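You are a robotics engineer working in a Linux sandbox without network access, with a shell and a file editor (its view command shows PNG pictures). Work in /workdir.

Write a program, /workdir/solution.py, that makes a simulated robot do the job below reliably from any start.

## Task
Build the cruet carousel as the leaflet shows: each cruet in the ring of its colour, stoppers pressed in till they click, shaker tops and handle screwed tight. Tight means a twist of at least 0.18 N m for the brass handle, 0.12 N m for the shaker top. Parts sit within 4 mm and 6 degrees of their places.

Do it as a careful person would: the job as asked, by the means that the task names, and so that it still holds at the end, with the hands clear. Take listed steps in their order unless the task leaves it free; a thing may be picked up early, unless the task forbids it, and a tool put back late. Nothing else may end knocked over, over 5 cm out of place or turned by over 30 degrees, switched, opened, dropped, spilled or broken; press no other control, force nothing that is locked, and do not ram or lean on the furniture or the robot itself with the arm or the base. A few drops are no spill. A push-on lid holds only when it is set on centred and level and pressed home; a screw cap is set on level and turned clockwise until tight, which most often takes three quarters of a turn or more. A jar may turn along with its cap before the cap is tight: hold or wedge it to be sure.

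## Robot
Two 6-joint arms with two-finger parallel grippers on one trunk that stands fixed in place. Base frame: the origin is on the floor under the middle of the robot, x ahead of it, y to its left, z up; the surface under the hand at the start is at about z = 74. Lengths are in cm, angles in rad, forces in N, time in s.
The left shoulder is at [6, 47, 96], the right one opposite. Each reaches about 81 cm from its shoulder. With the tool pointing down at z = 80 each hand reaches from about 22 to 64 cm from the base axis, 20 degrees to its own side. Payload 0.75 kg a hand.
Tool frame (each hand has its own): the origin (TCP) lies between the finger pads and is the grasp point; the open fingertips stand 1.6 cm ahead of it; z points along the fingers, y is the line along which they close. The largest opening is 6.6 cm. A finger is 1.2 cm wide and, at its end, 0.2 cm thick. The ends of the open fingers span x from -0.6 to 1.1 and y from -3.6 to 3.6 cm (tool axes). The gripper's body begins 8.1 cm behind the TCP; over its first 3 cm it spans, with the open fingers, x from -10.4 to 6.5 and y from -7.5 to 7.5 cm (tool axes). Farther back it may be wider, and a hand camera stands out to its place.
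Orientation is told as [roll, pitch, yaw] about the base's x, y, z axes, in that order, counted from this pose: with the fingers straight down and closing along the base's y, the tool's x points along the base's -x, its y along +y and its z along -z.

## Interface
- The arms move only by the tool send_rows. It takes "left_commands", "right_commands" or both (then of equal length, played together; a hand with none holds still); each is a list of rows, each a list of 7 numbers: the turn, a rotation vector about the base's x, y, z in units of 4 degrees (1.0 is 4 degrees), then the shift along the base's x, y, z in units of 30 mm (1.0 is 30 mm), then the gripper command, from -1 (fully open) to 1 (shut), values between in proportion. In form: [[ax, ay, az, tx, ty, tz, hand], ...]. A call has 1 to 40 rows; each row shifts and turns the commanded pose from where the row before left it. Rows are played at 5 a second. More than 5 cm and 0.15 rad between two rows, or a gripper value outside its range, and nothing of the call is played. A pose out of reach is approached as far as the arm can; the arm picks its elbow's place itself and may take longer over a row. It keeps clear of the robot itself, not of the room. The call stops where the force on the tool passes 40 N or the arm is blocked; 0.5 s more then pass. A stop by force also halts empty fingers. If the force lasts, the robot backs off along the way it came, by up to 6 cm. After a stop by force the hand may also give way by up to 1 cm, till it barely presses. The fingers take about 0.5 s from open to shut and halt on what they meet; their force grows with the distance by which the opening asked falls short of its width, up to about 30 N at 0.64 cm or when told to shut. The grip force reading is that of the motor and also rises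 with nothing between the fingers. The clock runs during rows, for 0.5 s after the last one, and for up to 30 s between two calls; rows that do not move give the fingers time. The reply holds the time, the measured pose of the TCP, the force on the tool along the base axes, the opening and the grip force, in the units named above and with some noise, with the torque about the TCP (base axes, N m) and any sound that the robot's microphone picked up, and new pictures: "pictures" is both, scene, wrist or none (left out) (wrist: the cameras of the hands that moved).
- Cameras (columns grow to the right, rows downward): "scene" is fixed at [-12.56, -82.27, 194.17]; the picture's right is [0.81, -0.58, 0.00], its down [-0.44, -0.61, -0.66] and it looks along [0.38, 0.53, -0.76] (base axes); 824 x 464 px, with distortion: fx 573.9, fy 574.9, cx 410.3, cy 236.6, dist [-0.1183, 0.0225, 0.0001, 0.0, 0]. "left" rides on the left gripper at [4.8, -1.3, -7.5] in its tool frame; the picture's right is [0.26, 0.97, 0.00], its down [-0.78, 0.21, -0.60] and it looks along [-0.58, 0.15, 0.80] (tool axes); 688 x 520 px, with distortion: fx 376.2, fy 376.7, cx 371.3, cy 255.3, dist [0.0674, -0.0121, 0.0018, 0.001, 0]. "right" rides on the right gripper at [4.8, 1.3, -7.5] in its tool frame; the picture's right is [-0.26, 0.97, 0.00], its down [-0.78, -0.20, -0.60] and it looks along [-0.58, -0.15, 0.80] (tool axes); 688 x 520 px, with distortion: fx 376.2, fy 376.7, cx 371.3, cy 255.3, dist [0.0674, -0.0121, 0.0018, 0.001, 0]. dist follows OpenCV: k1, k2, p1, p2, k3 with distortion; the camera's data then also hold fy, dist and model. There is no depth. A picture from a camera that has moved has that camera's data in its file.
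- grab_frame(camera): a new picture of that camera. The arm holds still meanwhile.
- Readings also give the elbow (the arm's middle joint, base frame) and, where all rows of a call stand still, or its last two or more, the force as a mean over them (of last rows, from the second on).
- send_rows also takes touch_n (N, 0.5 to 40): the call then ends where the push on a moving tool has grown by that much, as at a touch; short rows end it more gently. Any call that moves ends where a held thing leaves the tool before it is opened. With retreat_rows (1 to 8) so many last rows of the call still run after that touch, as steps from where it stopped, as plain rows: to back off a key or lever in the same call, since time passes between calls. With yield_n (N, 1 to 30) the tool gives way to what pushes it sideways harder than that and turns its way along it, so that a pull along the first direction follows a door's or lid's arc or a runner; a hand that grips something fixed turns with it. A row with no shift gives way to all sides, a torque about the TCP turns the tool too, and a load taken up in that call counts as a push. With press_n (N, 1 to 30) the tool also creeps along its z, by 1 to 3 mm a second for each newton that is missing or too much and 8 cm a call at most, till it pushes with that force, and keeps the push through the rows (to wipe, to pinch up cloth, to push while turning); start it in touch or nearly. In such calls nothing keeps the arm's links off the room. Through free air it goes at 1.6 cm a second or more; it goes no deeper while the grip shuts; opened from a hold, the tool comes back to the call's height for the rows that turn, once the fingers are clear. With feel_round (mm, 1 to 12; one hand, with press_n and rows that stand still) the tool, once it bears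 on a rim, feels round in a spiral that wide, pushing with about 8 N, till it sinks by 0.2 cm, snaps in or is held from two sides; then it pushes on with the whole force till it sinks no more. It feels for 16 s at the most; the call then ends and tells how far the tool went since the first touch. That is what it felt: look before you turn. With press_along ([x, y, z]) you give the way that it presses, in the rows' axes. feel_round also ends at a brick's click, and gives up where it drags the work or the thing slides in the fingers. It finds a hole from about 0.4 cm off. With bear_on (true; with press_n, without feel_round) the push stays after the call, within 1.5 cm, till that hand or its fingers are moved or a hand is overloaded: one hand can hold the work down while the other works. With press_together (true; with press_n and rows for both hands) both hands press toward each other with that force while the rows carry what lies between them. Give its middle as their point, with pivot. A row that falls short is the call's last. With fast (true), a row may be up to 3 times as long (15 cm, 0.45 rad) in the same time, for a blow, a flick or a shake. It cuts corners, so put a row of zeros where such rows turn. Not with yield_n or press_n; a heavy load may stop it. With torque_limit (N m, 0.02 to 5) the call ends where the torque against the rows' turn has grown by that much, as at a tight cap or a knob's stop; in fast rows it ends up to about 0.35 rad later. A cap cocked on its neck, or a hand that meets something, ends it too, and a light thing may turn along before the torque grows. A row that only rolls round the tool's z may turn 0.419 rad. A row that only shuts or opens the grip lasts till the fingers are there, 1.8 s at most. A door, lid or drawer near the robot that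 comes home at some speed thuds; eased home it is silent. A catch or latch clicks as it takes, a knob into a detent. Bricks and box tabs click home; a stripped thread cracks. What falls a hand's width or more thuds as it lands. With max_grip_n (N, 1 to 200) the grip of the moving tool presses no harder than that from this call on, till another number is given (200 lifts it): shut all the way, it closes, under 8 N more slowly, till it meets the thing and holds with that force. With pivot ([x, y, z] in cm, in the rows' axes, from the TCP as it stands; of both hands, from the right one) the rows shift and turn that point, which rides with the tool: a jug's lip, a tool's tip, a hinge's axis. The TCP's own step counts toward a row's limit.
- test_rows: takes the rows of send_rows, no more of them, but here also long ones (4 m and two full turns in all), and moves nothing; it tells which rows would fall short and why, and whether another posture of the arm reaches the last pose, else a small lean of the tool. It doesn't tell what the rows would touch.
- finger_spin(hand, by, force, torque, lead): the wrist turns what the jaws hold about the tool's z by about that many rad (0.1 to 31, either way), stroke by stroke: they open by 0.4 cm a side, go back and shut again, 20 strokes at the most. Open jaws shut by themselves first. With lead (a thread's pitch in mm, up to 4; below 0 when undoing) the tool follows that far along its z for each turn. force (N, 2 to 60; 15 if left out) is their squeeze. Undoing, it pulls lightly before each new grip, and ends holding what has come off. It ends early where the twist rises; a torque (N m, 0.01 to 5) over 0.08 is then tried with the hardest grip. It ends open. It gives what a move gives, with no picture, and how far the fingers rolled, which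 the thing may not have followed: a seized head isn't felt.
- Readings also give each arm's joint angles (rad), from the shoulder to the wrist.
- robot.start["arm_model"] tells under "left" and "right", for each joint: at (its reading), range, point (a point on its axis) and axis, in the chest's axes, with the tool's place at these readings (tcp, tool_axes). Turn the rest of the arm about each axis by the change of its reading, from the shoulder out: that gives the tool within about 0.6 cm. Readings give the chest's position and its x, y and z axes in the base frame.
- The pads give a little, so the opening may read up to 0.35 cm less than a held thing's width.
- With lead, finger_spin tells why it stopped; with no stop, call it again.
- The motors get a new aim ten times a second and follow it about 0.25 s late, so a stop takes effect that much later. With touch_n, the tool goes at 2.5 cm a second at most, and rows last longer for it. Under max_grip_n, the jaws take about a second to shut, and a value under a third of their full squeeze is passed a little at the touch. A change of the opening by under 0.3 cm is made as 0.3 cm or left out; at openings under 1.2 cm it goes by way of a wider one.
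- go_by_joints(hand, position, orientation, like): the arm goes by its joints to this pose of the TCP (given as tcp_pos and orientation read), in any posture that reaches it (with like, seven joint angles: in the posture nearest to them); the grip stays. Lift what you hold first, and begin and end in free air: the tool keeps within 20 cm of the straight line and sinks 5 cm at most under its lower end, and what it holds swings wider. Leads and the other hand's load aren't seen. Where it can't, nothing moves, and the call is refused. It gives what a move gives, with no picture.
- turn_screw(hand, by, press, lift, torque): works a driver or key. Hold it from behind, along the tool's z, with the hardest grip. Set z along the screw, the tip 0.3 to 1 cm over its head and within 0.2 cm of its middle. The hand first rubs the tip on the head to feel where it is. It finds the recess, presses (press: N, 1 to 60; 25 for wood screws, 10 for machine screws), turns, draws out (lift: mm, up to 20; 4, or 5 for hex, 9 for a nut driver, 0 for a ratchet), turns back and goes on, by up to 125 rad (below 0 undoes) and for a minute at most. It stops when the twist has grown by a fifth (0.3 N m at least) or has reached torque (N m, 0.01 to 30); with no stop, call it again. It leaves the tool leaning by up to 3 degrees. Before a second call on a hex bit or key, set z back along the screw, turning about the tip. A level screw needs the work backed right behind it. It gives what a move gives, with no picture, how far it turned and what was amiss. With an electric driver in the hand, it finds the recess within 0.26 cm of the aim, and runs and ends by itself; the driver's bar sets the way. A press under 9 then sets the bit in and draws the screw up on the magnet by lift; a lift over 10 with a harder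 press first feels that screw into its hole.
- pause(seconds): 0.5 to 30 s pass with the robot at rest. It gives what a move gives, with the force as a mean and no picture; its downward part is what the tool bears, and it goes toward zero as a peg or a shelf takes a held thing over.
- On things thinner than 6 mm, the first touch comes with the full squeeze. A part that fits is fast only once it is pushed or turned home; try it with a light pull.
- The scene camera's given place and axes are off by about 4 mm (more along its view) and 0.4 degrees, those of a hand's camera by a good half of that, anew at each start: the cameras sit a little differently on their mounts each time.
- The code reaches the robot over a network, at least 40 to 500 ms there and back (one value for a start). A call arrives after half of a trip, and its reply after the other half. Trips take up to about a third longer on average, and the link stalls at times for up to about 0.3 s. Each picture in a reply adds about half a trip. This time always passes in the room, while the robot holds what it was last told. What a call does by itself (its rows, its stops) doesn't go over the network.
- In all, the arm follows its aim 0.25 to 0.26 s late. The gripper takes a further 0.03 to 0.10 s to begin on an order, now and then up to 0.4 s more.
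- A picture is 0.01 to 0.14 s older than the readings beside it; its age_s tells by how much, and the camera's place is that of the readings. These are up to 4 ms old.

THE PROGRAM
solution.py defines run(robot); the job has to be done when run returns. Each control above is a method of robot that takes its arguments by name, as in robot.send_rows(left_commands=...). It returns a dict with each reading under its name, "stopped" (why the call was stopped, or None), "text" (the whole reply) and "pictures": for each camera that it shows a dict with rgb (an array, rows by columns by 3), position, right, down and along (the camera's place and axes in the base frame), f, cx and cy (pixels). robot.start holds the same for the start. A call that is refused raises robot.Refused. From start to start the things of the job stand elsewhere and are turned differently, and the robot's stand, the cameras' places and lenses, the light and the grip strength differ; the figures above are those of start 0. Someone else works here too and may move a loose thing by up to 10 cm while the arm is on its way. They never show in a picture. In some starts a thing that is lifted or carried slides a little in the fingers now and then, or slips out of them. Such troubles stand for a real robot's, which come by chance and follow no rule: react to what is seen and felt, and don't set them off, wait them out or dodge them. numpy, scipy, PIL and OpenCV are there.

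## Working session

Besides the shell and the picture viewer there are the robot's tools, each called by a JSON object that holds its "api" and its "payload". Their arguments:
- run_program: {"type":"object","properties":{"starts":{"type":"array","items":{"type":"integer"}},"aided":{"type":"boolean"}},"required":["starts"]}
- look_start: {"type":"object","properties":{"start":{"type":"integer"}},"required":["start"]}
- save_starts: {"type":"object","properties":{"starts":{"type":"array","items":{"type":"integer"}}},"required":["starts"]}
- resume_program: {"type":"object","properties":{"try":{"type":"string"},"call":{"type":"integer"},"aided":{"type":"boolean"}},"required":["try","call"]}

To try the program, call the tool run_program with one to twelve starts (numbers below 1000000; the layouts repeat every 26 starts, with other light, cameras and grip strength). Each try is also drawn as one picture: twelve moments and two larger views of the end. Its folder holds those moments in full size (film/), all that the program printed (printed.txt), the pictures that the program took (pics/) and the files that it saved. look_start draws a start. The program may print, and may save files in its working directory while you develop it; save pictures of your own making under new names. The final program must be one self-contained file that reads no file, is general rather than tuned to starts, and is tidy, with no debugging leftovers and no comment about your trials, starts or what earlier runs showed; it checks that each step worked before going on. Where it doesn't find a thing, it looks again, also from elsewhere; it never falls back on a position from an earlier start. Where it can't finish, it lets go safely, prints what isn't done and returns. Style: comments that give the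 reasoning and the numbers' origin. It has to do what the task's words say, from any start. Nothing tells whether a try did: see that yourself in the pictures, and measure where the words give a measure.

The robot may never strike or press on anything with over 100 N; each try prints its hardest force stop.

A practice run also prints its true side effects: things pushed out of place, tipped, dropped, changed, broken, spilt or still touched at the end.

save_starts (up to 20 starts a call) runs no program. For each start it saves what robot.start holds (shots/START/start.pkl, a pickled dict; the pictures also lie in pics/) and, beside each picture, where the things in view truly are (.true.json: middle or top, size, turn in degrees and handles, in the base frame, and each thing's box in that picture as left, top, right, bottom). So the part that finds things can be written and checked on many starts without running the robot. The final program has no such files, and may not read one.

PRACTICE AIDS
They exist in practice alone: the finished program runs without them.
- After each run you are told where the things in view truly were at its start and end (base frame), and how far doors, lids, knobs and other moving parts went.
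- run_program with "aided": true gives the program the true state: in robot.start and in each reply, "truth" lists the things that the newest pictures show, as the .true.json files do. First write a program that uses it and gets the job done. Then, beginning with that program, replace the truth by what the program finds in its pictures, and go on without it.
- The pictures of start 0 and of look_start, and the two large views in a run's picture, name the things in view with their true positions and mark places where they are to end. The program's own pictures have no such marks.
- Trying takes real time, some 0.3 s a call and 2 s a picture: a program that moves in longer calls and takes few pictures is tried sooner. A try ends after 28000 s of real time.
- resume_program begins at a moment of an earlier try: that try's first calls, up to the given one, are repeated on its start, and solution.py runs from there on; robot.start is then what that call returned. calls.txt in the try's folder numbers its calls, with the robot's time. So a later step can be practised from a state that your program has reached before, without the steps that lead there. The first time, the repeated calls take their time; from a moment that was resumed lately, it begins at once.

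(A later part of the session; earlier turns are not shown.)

```bash
cd /workdir/src; cat k_carousel.py
```

```text
# Per kind (cm): the height of its seat over its host's underside, the heights over the seat at which
# it can catch on the way down, how high it stays when merely set on, and how well it has to be lined up.
FITS = {
    "cage": (1.55, (7.6, 5.3), 0.0, 0.14),
    "ball": (0.0, (1.0,), 0.0, 0.2),
    "platter": (3.55, (5.6, 3.3), 0.0, 0.14),
    "collar": (6.88, (2.27,), 0.0, 0.09),
    "handle": (7.68, (1.47,), 0.74, 0.09),
    **dict.fromkeys(CRUETS, (1.03, (0.77,), 0.0, 0.14)),
    "lid": (4.12, (0.68,), 0.0, 0.09),
    "stopper": (6.72, (0.9,), 0.1, 0.09),
    "top": (4.66, (1.34,), 0.51, 0.09),
}
SEEN = 0.25  # the share of its edges that a part shows at least in a single close view
HOSTS = {"lid": ("chilli",), "stopper": ("soy", "vinegar"), "top": ("salt", "pepper")}


class Seat:
    """The place of one part on its host."""

    def __init__(self, kind, host, offset):
        height, self.catches, self.proud, self.tolerance = FITS[kind]
        self.host, self.offset = host, offset + UP * height
        # It is pushed a little onto its rest; a ball is dropped, as the fingers reach below its middle.
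        self.lowest = 0.4 if kind == "ball" else self.proud - 0.25
        # From above, heights err by up to 4 mm; a cruet that has caught on its ring stands 8 mm high.
        self.highest = self.proud + (0.5 if kind in CRUETS else 0.3)
        self.loose = self.proud > 0  # it has yet to be screwed down or pressed in
        self.turned = 0.0

    def place(self, above=0.0):
        return self.host.pose.apply(self.offset) + UP * above

    def holds(self, thing):
        """Whether a thing sits in it: by the task's 4 mm and 6 degrees, but for a thread not yet screwed down."""
        x, y, z = thing.pose.p - self.place()
        return math.hypot(x, y) < 0.4 and -0.3 < z < self.highest and thing.pose.tilt() < 0.1


class Carousel:
    """The foot and the parts on it. They are taken to spin as one with the rotor: the cage, later the platter."""

    def __init__(self, bench):
        self.bench, self.foot = bench, None
        self.seats = {}
        self.covered = {}  # the same for the parts that the platter hides
        self.rotor = None
        self.rings = None  # the cruet that belongs in each of the platter's rings

    def parts(self):
        return [self.foot, *self.seats]

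    def lacks(self, kind):
        """How many parts of a kind are still to be mounted."""
        return COUNTS[kind] - sum(part.kind == kind for part in (*self.covered, *self.seats))

    def open_seats(self, kind):
        if kind == "ball":
            spots = [(self.rotor, offset) for _, offset in self.rotor.pieces[1:]]
        elif kind in CRUETS:
            spots = [(self.rotor, self.rotor.pieces[1 + self.rings.index(kind)][1])]
        else:
            spots = [(part, np.zeros(3)) for part in self.parts() if part.kind in HOSTS.get(kind, ("foot",))]
        taken = [seat.place() for part, seat in self.seats.items() if part.kind == kind]
        seats = [Seat(kind, *spot) for spot in spots]
        return [seat for seat in seats if all(np.linalg.norm(seat.place() - place) > 1.0 for place in taken)]

    def add(self, thing, seat):
        if thing.kind in DECKS:
            self.covered, self.seats, self.rotor = self.seats, {}, thing
            self.bench.things = [other for other in self.bench.things if other not in self.covered]
            self.foot.pose = Pose(self.foot.pose.p, thing.pose.R)
        self.seats[thing] = seat
        self.arrange()

    def remove(self, thing):
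        del self.seats[thing]
        if thing is self.rotor:
            self.covered, self.seats, self.rotor = {}, self.covered, next(iter(self.covered), None)
            self.bench.things += self.seats

    def takes(self, views, thing, seat):
        """Counts a part as mounted if the views show the carousel with the part in its seat."""
        before = self.foot.pose
        self.add(thing, seat)
        if not (self.see(views) and self.measure(views, thing, seat) and seat.holds(thing)):
            self.remove(thing)
            self.foot.pose = before
        self.arrange()
        return thing in self.seats

    def spin(self):
        return math.atan2(self.foot.pose.R[1, 0], self.foot.pose.R[0, 0])

    def arrange(self, spin=0.0):
        """Stands the foot level on the table, spun on by an angle, and puts each part at its seat."""
        x, y, _ = self.foot.pose.p
        R = turn(UP * (self.spin() + spin))
        self.foot.pose = Pose([x, y, TABLE], R)
        for thing, seat in self.seats.items():
            thing.pose = Pose(seat.place(seat.proud), R)

    @contextlib.contextmanager
    def spun(self, angle):
        """Imagines it spun on by an angle."""
        self.arrange(angle)
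        yield
        self.arrange(-angle)

    def find_spin(self, views, reach):
        """Spins it by up to reach to where it matches best; in sectors, as outlines change with the spin."""
        trials, fine = [], np.outer(np.arange(-13, 14) * 0.008, [0, 0, 0, 0, 0, 1])
        for sector in np.arange(-round(reach / 0.2), round(reach / 0.2) + 1) * 0.2:
            with self.spun(sector):
                twist, score = best_twist(self.parts(), fine, views, self.bench.things)
            trials.append((score - 0.03 * abs(sector), sector + twist[5]))
        self.arrange(max(trials)[1])

    def see(self, views):
        """Finds its place, close to where it was, and its spin; tells whether it shows there."""
        before = self.foot.pose
        for reach in (0.0, 2.5):
            if self.match(views, reach) > SEEN:
                return True
            self.foot.pose = before
            self.arrange()
            for view in views:
                view.update()
        return False

    def match(self, views, reach):
        """Fits it to the views, after a search within reach; returns the share of its edges that show."""
        self.arrange()
        parts, things = self.parts(), self.bench.things
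        if reach:  # by the discs' rims alone, which look the same at any spin
            rims = [Thing(part.kind, part.pose, rims_only=True) for part in parts if part.kind in DECKS]
            shift = best_twist(rims, shift_grid(X_AXIS, Y_AXIS, reach, 0.1), views, things)[0]
            self.foot.pose = self.foot.pose.moved(shift)
        if self.rotor:
            self.find_spin(views, math.pi / (len(self.rotor.pieces) - 1))
        # Play in the wrist puts each view off by up to 6 mm of its own.
        self.arrange()
        shifts = [best_twist(parts, shift_grid(X_AXIS, Y_AXIS, 0.72, 0.08), [view], things)[0][:3] for view in views]
        for view, shift in zip(views, shifts):
            view.shift(shifts[0] - shift)
        self.foot.pose = self.foot.pose.shifted(shifts[0])
        self.find_spin(views, 0.0)
        if self.rings:
            self.count_rings(views)
        return fit([(parts, (0.2, 0.2, 0.05, 0.01, 0.01, 0.02))], views, things, (4, 3, 2), True)[self.rotor or self.foot]

    def measure(self, views, thing, seat):
        """Finds a part that should be at its seat, by itself; tells whether it shows there."""
        things = self.bench.things
        thing.pose = Pose(seat.place(seat.proud), turn(UP * math.atan2(thing.pose.R[1, 0], thing.pose.R[0, 0])))
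        if thing.kind == "ball":
            return fit([([thing], (0.1, 0.1, 0, 0, 0, 0))], views, things, (5, 3, 2, 2), True)[thing] > SEEN
        if thing.kind in DECKS:
            find_spin(thing, views)
        start, rises = thing.pose, np.arange(-0.1, seat.catches[-1] + 0.3, 0.04) - seat.proud
        scan([thing], np.outer(rises, [0, 0, 1, 0, 0, 0]), views, things)
        share = fit([([thing], (0.15, 0.15, 0.15, 0.03, 0.03, 0.03))], views, things, (5, 3, 2, 2), True)[thing]
        if share < SURE and thing.kind not in DECKS:  # it may sit askew; but a wide search finds more by chance
            found, thing.pose = thing.pose, start
            askew = self.find_askew(views, thing, rises[::3]) - 0.1
            share, thing.pose = max((share, found), (askew, thing.pose), key=lambda trial: trial[0])
        # The rims of an empty seat can pass for those of its part, so they must not show themselves.
        return share > max(SEEN, showing_through(thing, seat.host, views, things) + 0.12)

    def find_askew(self, views, thing, rises):
        """Searches for a part up to 1 cm and 25 degrees off where it is thought to be; returns the share that shows."""
        things, level, trials = self.bench.things, thing.pose, []
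        shifts = np.concatenate([shift_grid(X_AXIS, Y_AXIS, 1.0, 0.1) + np.r_[UP * rise, 0, 0, 0] for rise in rises])
        for tip in [np.zeros(3)] + [0.09 * math.sqrt(k) * heading(2.4 * k) for k in range(1, 20)]:
            thing.pose = level.moved(np.r_[-np.cross(tip, UP * thing.height / 2), tip])
            scan([thing], shifts, views, things)
            trials.append((fit([([thing], (0.1, 0.1, 0.1, 0.06, 0.06, 0))], views, things, (5, 3, 2, 2))[thing], thing.pose))
            if trials[-1][0] > SURE + 0.1:
                break
        share, thing.pose = max(trials, key=lambda trial: trial[0])
        return share

    def ring_gaps(self, views, kinds):
        """For each ring, how unlike each of these cruets its colour is; zeros for one that does not show."""
        colours = [self.rotor.colours(views, self.bench.things, piece) for piece in range(1, 6)]
        return np.array([[colour_gap(own, kind) if len(own) > 8 else 0.0 for kind in kinds] for own in colours])

    def read_rings(self, views):
        """Gives each ring the cruet of its colour."""
        gaps = self.ring_gaps(views, CRUETS)
        rings, cruets = linear_sum_assignment(gaps)
        if not (gaps.any(axis=1) & (gaps[rings, cruets] < 0.8)).all():
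            raise Trouble("the rings' colours are unclear")
        self.rings = [CRUETS[k] for k in cruets]

    def count_rings(self, views):
        """Edges tell the spin only up to a fifth of a turn; the rings' colours tell the rest."""
        gaps = self.ring_gaps(views, self.rings)
        costs = [np.trace(np.roll(gaps, -fifths, axis=0)) for fifths in range(5)]
        if min(costs) < costs[0] - 0.8:
            self.arrange(np.argmin(costs) * 2 * math.pi / 5)

    def spin_to_face(self, point, arm):
        """The spin that brings a point on the rotor nearest to an arm."""
        x, y, _ = point - self.foot.pose.p
        return wrap(arm.bearing(self.foot.pose.p) + math.pi - math.atan2(y, x))
```

```bash
cd /workdir/src; cat l_hands.py
```

```text
def slides(tool, part, reach, swing):
    """The twists by which a part can have slid between the pads: along them, and about the line between them."""
    spins = np.outer(np.arange(-round(swing / 0.08), round(swing / 0.08) + 1) * 0.08, tool.R[:, 1])
    shifts = shift_grid(tool.R[:, 0], tool.R[:, 2], reach, max(0.07, reach / 10))
    return np.concatenate([shifts + np.r_[np.cross(spin, part.pose.p - tool.p), spin] for spin in spins])


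def swung(pose, centre, angle):
    """A pose turned about the upright line through centre."""
    R = turn(UP * angle)
    return Pose(centre - R @ centre, R) @ pose


class Hands:
    """Taking parts, and putting them down or into their seats."""

    def __init__(self, robot):
        self.bench = Bench(Link(robot))
        self.scout, self.carousel = Scout(self.bench), Carousel(self.bench)

    def over(self, arm, goal):
        """A pose for the empty hand well above another."""
        top = self.bench.clear_above(arm, goal)
        return arm.within_reach(top.shifted(UP * max(0.0, OVER_TRAYS - top.p[2])))

    def sight(self, thing, views):
        """Finds a loose part close to where it was."""
        things = self.bench.things
        if thing.kind != "ball":
            scan([thing], shift_grid(X_AXIS, Y_AXIS, 0.6, 0.08), views, things)
        if len(thing.pieces) > 1:
            find_spin(thing, views)
        # The hand may shade a ball's glint; if it has gone, the fingers will tell.
        if fit([([thing], (0.25, 0.25, 0, 0, 0, 0.08))], views, things)[thing] < SEEN and thing.kind != "ball":
            self.scout.miss(thing)
            raise Trouble("the %s is not where it was" % thing.kind)

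    def see_carousel(self, views):
        if not self.carousel.see(views):
            raise Trouble("the carousel is not where it was")

    def close_on(self, arm, kind, goal, force):
        """Lowers the open hand onto a part and grips it.

        It comes down in stages that each make up for the last one's miss: some parts offer only 7 mm to grip.
        """
        for pose in (arm.within_reach(self.bench.clear_above(arm, goal)), goal.shifted(UP * 0.5)):
            # The joints' friction can pass for a touch, but not three times over.
            if arm.pose().p[2] > pose.p[2] and all(arm.lower(pose, pace=1.5, touch_n=20) or arm.pose().p[2] > pose.p[2] + 1.0
                                                   for _ in range(3)):
                raise Trouble("the hand met something on its way down to the %s" % kind)
        for _ in range(2):
            if arm.pose().p[2] > goal.p[2] + 0.15:
                arm.lower(goal, pace=0.3)
        arm.shut(force)
        if abs(arm.width - GRIPS[kind][0] + 0.15) > 0.4:  # the pads give by up to 3.5 mm
            raise Trouble("the fingers missed the %s" % kind)

    def pick(self, thing, plan):
        arm, bench, goal = plan.arm, self.bench, plan.take @ plan.grip
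        # The camera looks ahead of the fingers, so a hand that leans outward has the part below its picture.
        blind = self.over(arm, goal).local(thing.middle())[0] > 2.5
        if blind:
            self.sight(thing, bench.view_of(thing.middle(), 23.0))
        bench.make_way(arm, thing.middle())
        arm.ask_opening(plan.opening)
        bench.travel(arm, self.over(arm, goal))
        if not blind:
            self.sight(thing, [arm.look()])
        frame = min(frames_of(thing), key=lambda f: np.linalg.norm(f.R - plan.take.R))
        if plan.opening < open_for(thing.kind):
            arm.line_up(arm.within_reach(bench.clear_above(arm, frame @ plan.grip)), 0.12)
        try:
            self.close_on(arm, thing.kind, frame @ plan.grip, 20 if thing.kind == "ball" else 30)  # a ball can squirt out
        except Trouble:
            self.scout.miss(thing)
            raise
        arm.held, arm.hold = thing, arm.pose().inverse() @ thing.pose
        arm.hold.p[1] -= arm.hold.apply(UP * GRIPS[thing.kind][2])[1]  # the fingers have centred it
        bench.rise(arm)

    def let_go(self, arm):
        """Opens the fingers to where they have most room, lest one of them drags the part along, and lifts the hand."""
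        arm.relax()
        pose = arm.pose()
        if arm.held:
            arm.held.pose, arm.held = arm.held_pose(), None
        if arm.grip == 1.0:
            posts = self.bench.posts()
            posts = posts[posts[:, 3] > pose.apply(UP * TIP_Z)[2] + 0.3]
            widths = np.minimum(arm.opening + RELEASE * np.array([1.0, 1.4, 1.9, 2.4]), FULL_OPENING)
            arm.set_opening(max(widths, key=lambda width: gap(pose.apply(finger_points(width)), posts)))
        self.bench.rise(arm)

    def look(self, arm, host=None):
        """Measures how the part lies in the hand and, in the same pictures, where its host is.

        Tells whether the part shows in the hand about as it was taken.
        """
        views, things, part = self.bench.views(arm), self.bench.things, arm.held
        loose = [([part], (0.1, 0.1, 0.1, 0.03, 0.03, 0.03))]
        if host:
            self.see_carousel(views)
            loose.append((self.carousel.parts(), (0.05, 0.05, 0.03, 0.003, 0.003, 0.01)))
            if host.kind in CRUETS:  # it has 1.3 mm of play in its ring
                scan([host], shift_grid(X_AXIS, Y_AXIS, 0.22, 0.05), views, things)
                loose.append(([host], (0.08, 0.08, 0.03, 0.005, 0.005, 0)))
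        tool, trials = views[0].tool, []
        # If it shows poorly, it may have slid in the fingers; but a wide search also finds more by chance.
        for reach, swing, chance in ((0.4, 0.0, 0.0), (1.2, 0.5, 0.04)):
            part.pose = tool @ arm.hold
            if part.kind != "ball":
                scan([part], slides(tool, part, reach, swing), views, things)
            share = fit(loose, views, things, (4, 3, 2, 2), True)[part]
            trials.append((share - chance, tool.inverse() @ part.pose))
            if share > LIKELY:
                break
        share, hold = max(trials, key=lambda trial: trial[0])
        if share > SEEN:
            arm.hold = hold
        return share > SEEN or part.kind == "ball"

    def passes(self, arm, seat, R, catch, aside):
        """Pushes the part 5 mm past a height at which it could catch; tells whether it went."""
        arm.push(arm.holding_at(seat.place(catch - 0.5) + aside, R), pace=0.5)
        x, y, z = arm.held_pose().p - seat.place()
        return z < catch - 0.17 and math.hypot(x, y) < 0.5

    def insert(self, arm, seat, R):
        """Brings the held part into its seat, with the hand's axes near R."""
        bench, entry = self.bench, seat.catches[0]
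        near = arm.holding_at(seat.place(entry + 2.5), R)
        bench.watch(arm, seat.place(entry), [near.shifted(-UP * 2.0), near.shifted(UP * 4.0)])
        top = arm.within_reach(bench.clear_above(arm, near))
        bench.travel(arm, top)
        if top.p[2] > near.p[2] + 0.6:  # the way down passes close by other parts
            self.look(arm, seat.host)
        for attempt in range(7):
            arm.approach(arm.holding_at(seat.place(entry + 1.0), R), pace=1.5)
            if not self.look(arm, seat.host):
                raise Trouble("the %s does not lie in the hand as it should" % arm.held.kind)
            # After two failures the pictures may be off by a millimetre: try all round.
            aside = heading(2.4 * attempt) * (0.12 if attempt > 1 else 0.0)
            arm.line_up(arm.holding_at(seat.place(entry + 0.35) + aside, R), seat.tolerance)
            if all(self.passes(arm, seat, R, catch, aside) for catch in seat.catches):
                arm.push(arm.holding_at(seat.place(seat.lowest) + aside, R), pace=0.6)
                # One that stays 4 mm above its rest is cocked; if it does so thrice, it is the height that errs.
                if arm.held_pose().p[2] < seat.place(seat.lowest + 0.65)[2] or attempt > 1:
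                    return
        raise Trouble("the %s does not go in" % arm.held.kind)

    def mount(self, thing, seat, plan):
        """Takes a part to its seat, and makes sure that it stays there."""
        arm = plan.arm
        self.pick(thing, plan)
        self.bench.link.clicked = False
        self.insert(arm, seat, (plan.put @ plan.grip).R)
        self.let_go(arm)
        if not self.carousel.takes(self.bench.views(arm), thing, seat):
            self.scout.miss(thing)
            raise Trouble("the %s does not show in its seat" % thing.kind)

    def free_spots(self, thing, arms):
        """The roomiest places on the trays for a part, preferring those near it and in easy reach of one of the arms."""
        bench = self.bench
        grid = np.array([(x, y, 0.0) for x in np.arange(-14, 15.0) for y in np.arange(-13, 14.0)])
        spots = np.concatenate([tray.pose.apply(grid) for tray in bench.trays])
        spots[:, 2] = TRAY
        posts = bench.posts(thing)
        posts = posts[posts[:, 3] > TRAY + 0.2]
        room = (np.linalg.norm(spots[:, None, :2] - posts[:, :2], axis=2) - posts[:, 2]).min(axis=1) - thing.size
        far = np.min([arm.distance(spots) for arm in arms], axis=0)
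        merit = np.minimum(room, 4.0) - 0.04 * thing.away(spots) - 0.1 * np.abs(far - 46.0) - 100.0 * (room < 0.3)
        best = []
        while len(best) < 3 and (not best or merit.max() > -50.0):
            best.append(spots[merit.argmax()])
            merit[np.linalg.norm(spots - best[-1], axis=1) < 4.0] = -math.inf
        return best

    def put_down(self, arm, frame, R):
        """Sets the held part down in a frame, with the hand's axes near R."""
        bench, thing, axis = self.bench, arm.held, frame.R[:, 2]
        bench.make_way(arm, frame.p)
        bench.observer = None
        bench.travel(arm, arm.within_reach(bench.clear_above(arm, arm.holding_at(frame.p, R, axis), 2.0)))
        known = self.look(arm)
        arm.approach(arm.holding_at(frame.p + UP * 0.6, R, axis), pace=1.2)
        arm.push(arm.holding_at(frame.p - UP * 0.2, R, axis), pace=0.3)
        self.let_go(arm)
        thing.pose = Pose([*thing.pose.p[:2], frame.p[2]], frame.R)
        if not known:  # a search will tell which way up it is
            self.scout.miss(thing)

    def put_back(self, arm):
        """Returns the held part to a tray, the way up that it is."""
        thing = arm.held
        self.bench.rise(arm)
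        thing.pose = arm.held_pose()
        rest = min(rests(thing.kind), key=lambda r: abs(r.tilt() - thing.pose.tilt()))
        frames = [resting(thing.kind, rest, spot, k * math.pi / 12) for spot in self.free_spots(thing, [arm]) for k in range(24)]
        x, y, _ = thing.pose.R[:, 2]
        grip = Pose(thing.pose.p, turn(UP * math.atan2(y, x)) @ rest.R).inverse() @ arm.pose()
        _, frame = best_stance(arm, frames, grip, [arm.opening + RELEASE], self.bench.posts(), None, 3.0)
        if frame is None:
            raise Trouble("there is no place for the %s" % thing.kind)
        self.put_down(arm, frame, (frame @ grip).R)

    def set_up(self, thing, make_room=True):
        """Moves a part one step nearer to standing upright in a roomy place.

        One that is upside down, or lies where the hand can't raise it, is first laid down crosswise to
        the arm: there the wrist can lean either way. If it is hemmed in, a neighbour is moved instead.
        """
        bench, spots, now = self.bench, self.free_spots(thing, self.bench.arms), thing.pose
        stood = [frame for spot in spots for frame in frames_at(spot)]
        plan = Plan() if thing.inverted() else bench.plan(thing, stood, 3.0)
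        for spot, yaw in itertools.product(spots, (1.8, -1.8, 1.2, -1.2, 2.4, -2.4)):
            if plan.sound() or thing.upright():
                break
            bearing = min(bench.arms, key=lambda arm: arm.distance(spot)).bearing(spot)
            laid = thing.pose = resting(thing.kind, rests(thing.kind)[1], spot, bearing + yaw)
            raisable, thing.pose = bench.plan(thing, stood, 3.0).sound(), now
            if raisable:
                plan = max(plan, bench.plan(thing, frames_at(laid.p, laid.R[:, 2]), 3.0), key=lambda p: p.merit)
        if not plan.bearable():
            others = [t for t in bench.things if t.upright() and t is not thing and t not in self.carousel.parts()]
            others = [t for t in others if t.away(thing.middle()) < t.radius + 10.0]  # as far as the hand's body reaches
            if not (others and make_room):
                self.scout.miss(thing)  # it may have been mistaken, so it is searched for anew
                raise Trouble("there is no clear grip for the %s" % thing.kind)
            return self.set_up(max(others, key=lambda t: t.height - t.away(thing.middle())), False)
        self.pick(thing, plan)
        self.put_down(plan.arm, plan.put, (plan.put @ plan.grip).R)
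```

```bash
cd /workdir/src; cat m_turn.py
```

```text
STEP = 0.07  # rad between the poses of a turning hand; two of them fit into a row


class Stroke:
    """One grip's worth of turning: the hand's pose at its start, and the angle about centre that it can go."""

    def __init__(self, merit=-math.inf, arm=None, thing=None, start=None, centre=None, angle=0.0):
        self.merit, self.arm, self.thing = merit, arm, thing
        self.start, self.centre, self.angle = start, centre, angle

    def poses(self):
        return [swung(self.start, self.centre, a) for a in np.linspace(0, self.angle, round(abs(self.angle) / STEP) + 1)]


# A thread runs free, grows stiff over its last 30 degrees or so, and then stops dead.
#   pitch: cm a turn.
#   free: the angle (rad) that surely runs free, a little less than the thread's length gives.
#   twist: what the task asks for (N m).
#   push: N, downward. It keeps a shaker from spinning along in its ring while the thread runs free.
#   higher: the pads creep down under that push, so they start this much higher (cm).
#   stride: the steps between two readings of the twist, until it grows stiff.
Thread = collections.namedtuple("Thread", "pitch free twist push higher stride")
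THREADS = {"handle": Thread(0.14, 26.0, 0.18, 2.0, 0.0, 6),
           "top": Thread(0.35, 8.4, 0.12, 7.0, 0.45, 3)}


class Wrench:
    """Turns a gripped part clockwise and feels when it is tight."""

    FRICTION = 0.035  # what the wrist reads while a thread runs free (N m); a reading scatters by as much
    PROOF = 0.3  # it is tight once a run of readings lies this much, in all, above the twist asked for

    def __init__(self, thread, seat):
        self.thread, self.seat = thread, seat
        self.free, self.surplus = thread.free, 0.0

    def runs_free(self):
        return self.seat.turned < self.free

    def felt(self, arm):
        """The twist about the upright, from the last joint alone: the others' friction is far larger."""
        axis = arm.read_pose().R[:, 2]
        return float(np.dot(arm.reading("ft_torque"), axis) / axis[2]) - self.FRICTION

    def descent(self, steps):
        return self.thread.pitch * STEP * steps / (2 * math.pi)

    def note(self, steps):
        self.seat.turned += STEP * steps
        self.seat.proud = max(0.0, self.seat.proud - self.descent(steps))

    def turn(self, arm, poses):
        """One stroke through these poses. Tightening gets a stroke of its own, for the sake of a fresh grip."""
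        height = arm.pose().p[2]
        poses = [Pose([*pose.p[:2], height - self.descent(k)], pose.R) for k, pose in enumerate(poses)]
        if self.runs_free():
            self.run_down(arm, poses)
        else:
            self.tighten(arm, poses)

    def run_down(self, arm, poses):
        steps = min(len(poses) - 1, math.ceil((self.free - self.seat.turned) / STEP))
        if arm.bear(poses[steps % 2:steps + 1:2], -UP * self.thread.push, torque_limit=0.4):
            steps = int(np.argmin([np.linalg.norm(pose.R - arm.pose().R) for pose in poses]))
            self.free = 0.0  # the rest has to go by feel
        self.note(steps)

    def tighten(self, arm, poses):
        """Turns on by feel, till the part is tight, the poses are used up or the grip has given way."""
        done, steps = 0, 1
        # Fingers that lose their hold on the knurl's flats close a little.
        while steps and self.seat.loose and arm.opening > arm.width - 0.15:
            if arm.bear(poses[done + steps:done:-2][::-1], -UP * self.thread.push):
                return
            self.note(steps)
            twist = self.felt(arm)
            if done:  # the first step only takes up the play
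                self.surplus = max(0.0, self.surplus + twist - self.thread.twist)
            self.seat.loose = self.surplus < self.PROOF
            done += steps
            steps = min(1 if twist > 0.06 or self.surplus else self.thread.stride, len(poses) - 1 - done)


class Turner(Hands):
    """Work on parts that are mounted: dragging, turning, screwing and pressing."""

    def hover_over(self, arm, thing, poses, opening):
        """Takes a hand to above the first of the poses at a mounted part; returns how far a new look shifts the part."""
        before = thing.pose.p
        self.bench.watch(arm, thing.middle(), poses[::8] + poses[-1:])
        arm.ask_opening(opening)
        self.bench.travel(arm, self.over(arm, poses[0]))
        views = self.bench.views(arm)
        # A hand that holds a shaker hides much of the carousel, and may have drawn the shaker aside.
        if not self.bench.holder:
            self.see_carousel(views)
        seat = self.carousel.seats.get(thing)
        if seat and seat.loose:
            if not (self.carousel.measure(views, thing, seat) and (self.bench.holder or seat.holds(thing))):
                self.carousel.arrange()  # the hand may hide it; if it has gone, the fingers will tell
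            thing.pose.p[2] = seat.place(seat.proud)[2]  # the turns made tell this better than the pictures
        return thing.pose.p - before

    def drag(self, place):
        """Slides the bare foot over the table by its spindle."""
        foot = self.carousel.foot
        plan = self.bench.plan(foot, frames_at(place), 6.0)
        if not plan.sound():
            raise Trouble("the foot is out of reach")
        arm, start, end = plan.arm, plan.take @ plan.grip, plan.put @ plan.grip
        shift = self.hover_over(arm, foot, [start, end], plan.opening)
        self.close_on(arm, "foot", start.shifted(shift), 30)
        hold = arm.pose().inverse() @ foot.pose
        way = [arm.chain.true_pose(q) for q in arm.way(arm.joints(), arm.must_reach(end), 0.7)]
        arm.bear(way, 7.0 * unit(end.p - start.p))  # the foot's friction, by how far the soft arm trails without this
        foot.pose.p = (arm.pose() @ hold).p
        self.carousel.arrange()
        self.let_go(arm)

    def spin_stroke(self, angle):
        """The best grip, on the rotor's hub or on a cruet, for spinning the rotor by as much of angle as can be."""
        bench, centre, best = self.bench, self.carousel.foot.pose.p, Stroke()
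        angles = np.linspace(0, angle, round(abs(angle) / 0.1) + 1)
        for thing in [part for part in self.carousel.seats if part is self.carousel.rotor or part.kind in CRUETS]:
            posts, own = bench.posts(thing), thing.posts()
            for lean, arm in itertools.product((0.0, 0.15, 0.3, 0.45, 0.6), bench.arms):
                grip = grip_pose(thing.kind, lean)
                for start in [frame @ grip for frame in frames_at(thing.pose.p)]:
                    poses = list(itertools.takewhile(lambda pose: arm.reach_left(pose.shifted(UP * 4.0)) > 0.3,
                                                     (swung(start, centre, a) for a in angles)))
                    merit = abs(angles[len(poses) - 1]) - 1.5 * lean if poses else -math.inf
                    if merit > best.merit + 0.01 and arm.turns_through(poses):
                        clear = hand_gap(start, [open_for(thing.kind)], posts, own)
                        merit += min(0.0, 3.0 * (clear - 0.7))
                        if merit > best.merit and clear > 0.4:
                            best = Stroke(merit, arm, thing, start, centre, angles[len(poses) - 1])
        return best

    def spin(self, angle, slack):
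        """Spins the rotor by an angle, give or take slack."""
        goal = self.carousel.spin() + angle
        for _ in range(5):
            angle = wrap(goal - self.carousel.spin())
            stroke = self.spin_stroke(angle) if abs(angle) > slack else Stroke()
            if abs(stroke.angle) < 0.2:
                return
            shift = self.hover_over(stroke.arm, stroke.thing, stroke.poses(), open_for(stroke.thing.kind))
            # A little higher than for lifting: fingertips that bear on the cage would brake it.
            stroke.start, stroke.centre = stroke.start.shifted(shift + UP * 0.1), self.carousel.foot.pose.p
            self.close_on(stroke.arm, stroke.thing.kind, stroke.start, 30)
            # The hand strays by up to a centimetre on the way round; a push keeps a cruet down in its ring.
            stroke.arm.bear(stroke.poses(), -UP * (6.0 if stroke.thing.kind in CRUETS else 0.0))
            self.carousel.arrange(stroke.angle)
            self.let_go(stroke.arm)
            self.see_carousel(self.bench.views(stroke.arm))

    def screw_stroke(self, thing):
        """The longest clockwise stroke with the least lean."""
        bench, best = self.bench, Stroke()
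        posts, own, opening = bench.posts(thing), thing.posts(), GRIPS[thing.kind][0] + RELEASE
        for lean, arm in itertools.product((0.0, 0.1, 0.2, 0.3, 0.45, 0.6), [a for a in bench.arms if a is not bench.holder]):
            # It is gripped on the wrist's own axis, which then does nearly all the turning.
            grip = grip_pose(thing.kind, lean, 0.05).shifted(UP * THREADS[thing.kind].higher)
            yaws = arm.bearing(thing.pose.p) - np.arange(-26, 27) * 0.1
            poses = [Pose(thing.pose.p, turn(UP * yaw)) @ grip for yaw in yaws]
            # Over a long turn the wrist drifts by a centimetre, and the elbow must not come straight.
            free = [arm.reach_left(pose.shifted(UP * 2.0)) > 0.9 and arm.joints_for(pose) is not None
                    and hand_gap(pose, [opening], posts, own) > 0.4 for pose in poses]
            for ok, run in itertools.groupby(zip(free, poses), lambda pair: pair[0]):
                run = [pose for _, pose in run]
                angle = 0.1 * (len(run) - 1)
                merit = min(angle, 3.0) + 0.02 * angle - 3.0 * lean + 0.02 * min(arm.reach_left(run[0]), 5.0)
                if ok and angle > 0.45 and merit > best.merit:
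                    best = Stroke(merit, arm, thing, run[0], thing.pose.p, -angle)
        return best

    def side_hold(self, top):
        """The best way for a level hand to hold the shaker under a top, with the other in reach of that: (merit, arm, pose)."""
        bench, shaker, best = self.bench, self.carousel.seats[top].host, (-math.inf, None, None)
        # The fingers lie midway between the ring and the top, their tips 1.1 cm past the shaker's axis.
        R = attitude(0.0, LEVEL)
        grip = Pose(UP * 2.7 - R @ [PAD_X, 0.0, TIP_Z - 1.1], R)
        posts, opening = bench.posts(shaker, top), open_for(shaker.kind, 1.0)
        for arm, frame in itertools.product(bench.arms, frames_at(shaker.pose.p)):
            pose = frame @ grip
            q = arm.joints_for(pose, -1.0)
            if q is not None:
                clear = min(hand_gap(pose.shifted(UP * up), [opening], posts) for up in (0.0, 3.0))
                # Along a radius, the rotor gives way to whichever finger touches first.
                inward = pose.R[:, 2] @ unit((self.carousel.foot.pose.p - shaker.pose.p) * [1, 1, 0])
                # Beyond 56 cm the other hand has to lean, which shortens its strokes.
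                far = max(0.0, bench.other(arm).distance(shaker.pose.p) - 56.0)
                merit = inward + 5.0 * min(clear - 0.4, 0.0) - 0.1 * abs(q[3]) - 0.15 * far
                best = max(best, (merit, arm, pose), key=lambda b: b[0])
        return best

    def present(self, top):
        """Spins the rotor to where one hand can best turn a top, and the other hold its shaker."""
        def merit(angle):
            with self.carousel.spun(angle):
                return self.side_hold(top)[0] - 0.25 * (angle != 0) - 0.02 * abs(angle)

        self.spin(max(np.arange(-12, 12) * math.pi / 12, key=merit), 0.22)

    def hold_shaker(self, top):
        """A shaker would spin in its ring before its top is tight, so one hand holds it from the side."""
        bench, seat = self.bench, self.carousel.seats[top]
        self.present(top)
        merit, arm, pose = self.side_hold(top)
        if merit < -1.0:
            raise Trouble("there is no room to hold the %s shaker" % seat.host.kind)
        bench.park(bench.other(arm))
        arm.ask_opening(open_for(seat.host.kind, 1.0))
        bench.park(arm, -1.0)
        bench.observer = None
        bench.travel(arm, self.over(arm, pose))
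        self.close_on(arm, seat.host.kind, pose, 200)
        arm.relax()
        bench.holder = arm

    def withdraw(self, arm):
        """Takes the level hand away. The other, which works over it, has to leave first."""
        self.bench.park(self.bench.other(arm))
        self.bench.holder = None
        self.let_go(arm)
        self.bench.park(arm)

    def screw(self, thing):
        """Turns a part down its thread, stroke by stroke, till it is tight."""
        bench, seat = self.bench, self.carousel.seats[thing]
        wrench = Wrench(THREADS[thing.kind], seat)
        limit, strokes = seat.turned + 2.5 * wrench.free, 0
        if thing.kind == "top" and wrench.runs_free():
            self.present(thing)
        while seat.loose:
            strokes += 1
            if seat.turned > limit or strokes > 25:
                raise Trouble("the %s does not get tight" % thing.kind)
            if thing.kind == "top" and not (wrench.runs_free() or bench.holder):
                self.hold_shaker(thing)
            stroke = self.screw_stroke(thing)
            if stroke.arm is None:
                raise Trouble("there is no room to turn the %s" % thing.kind)
            poses = stroke.poses()
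            shift = self.hover_over(stroke.arm, thing, poses, GRIPS[thing.kind][0] + RELEASE)
            poses = [pose.shifted(shift) for pose in poses]
            self.close_on(stroke.arm, thing.kind, poses[0], 200)
            wrench.turn(stroke.arm, poses)
            self.let_go(stroke.arm)
        seat.proud = 0.0
        if bench.holder:
            self.withdraw(bench.holder)

    def press(self, thing):
        """Presses a stopper in with the tips of the shut fingers, harder and harder till it clicks."""
        bench, link, best = self.bench, self.bench.link, (-math.inf, None, None)
        for lean, arm in itertools.product((0.0, 0.15, 0.3, 0.45, 0.6), bench.arms):
            R = attitude(0.0, lean)  # a leaning tip bears on its corner
            grip = Pose(UP * thing.height - R @ [PAD_X + min(3.0 * lean, 0.6), 0.0, TIP_Z], R)
            merit, frame = best_stance(arm, frames_at(thing.pose.p), grip, [0.0], bench.posts(thing), None, 3.0)
            if merit - lean > best[0]:
                best = (merit - lean, arm, frame @ grip)
        _, arm, goal = best
        if arm and not link.clicked:  # it may have clicked as it was set in
            goal = goal.shifted(self.hover_over(arm, thing, [goal], 4.0))
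            arm.shut(30)
            arm.line_up(goal.shifted(UP * 0.4), 0.15)
            for force in (10.0, 15.0, 20.0, 25.0):
                if link.clicked or arm.bear([goal], -UP * force):
                    break
            arm.relax()
            bench.rise(arm)
        if not link.clicked:
            raise Trouble("the stopper has not clicked")
        seat = self.carousel.seats[thing]
        link.clicked, seat.loose, seat.proud = False, False, 0.0
```

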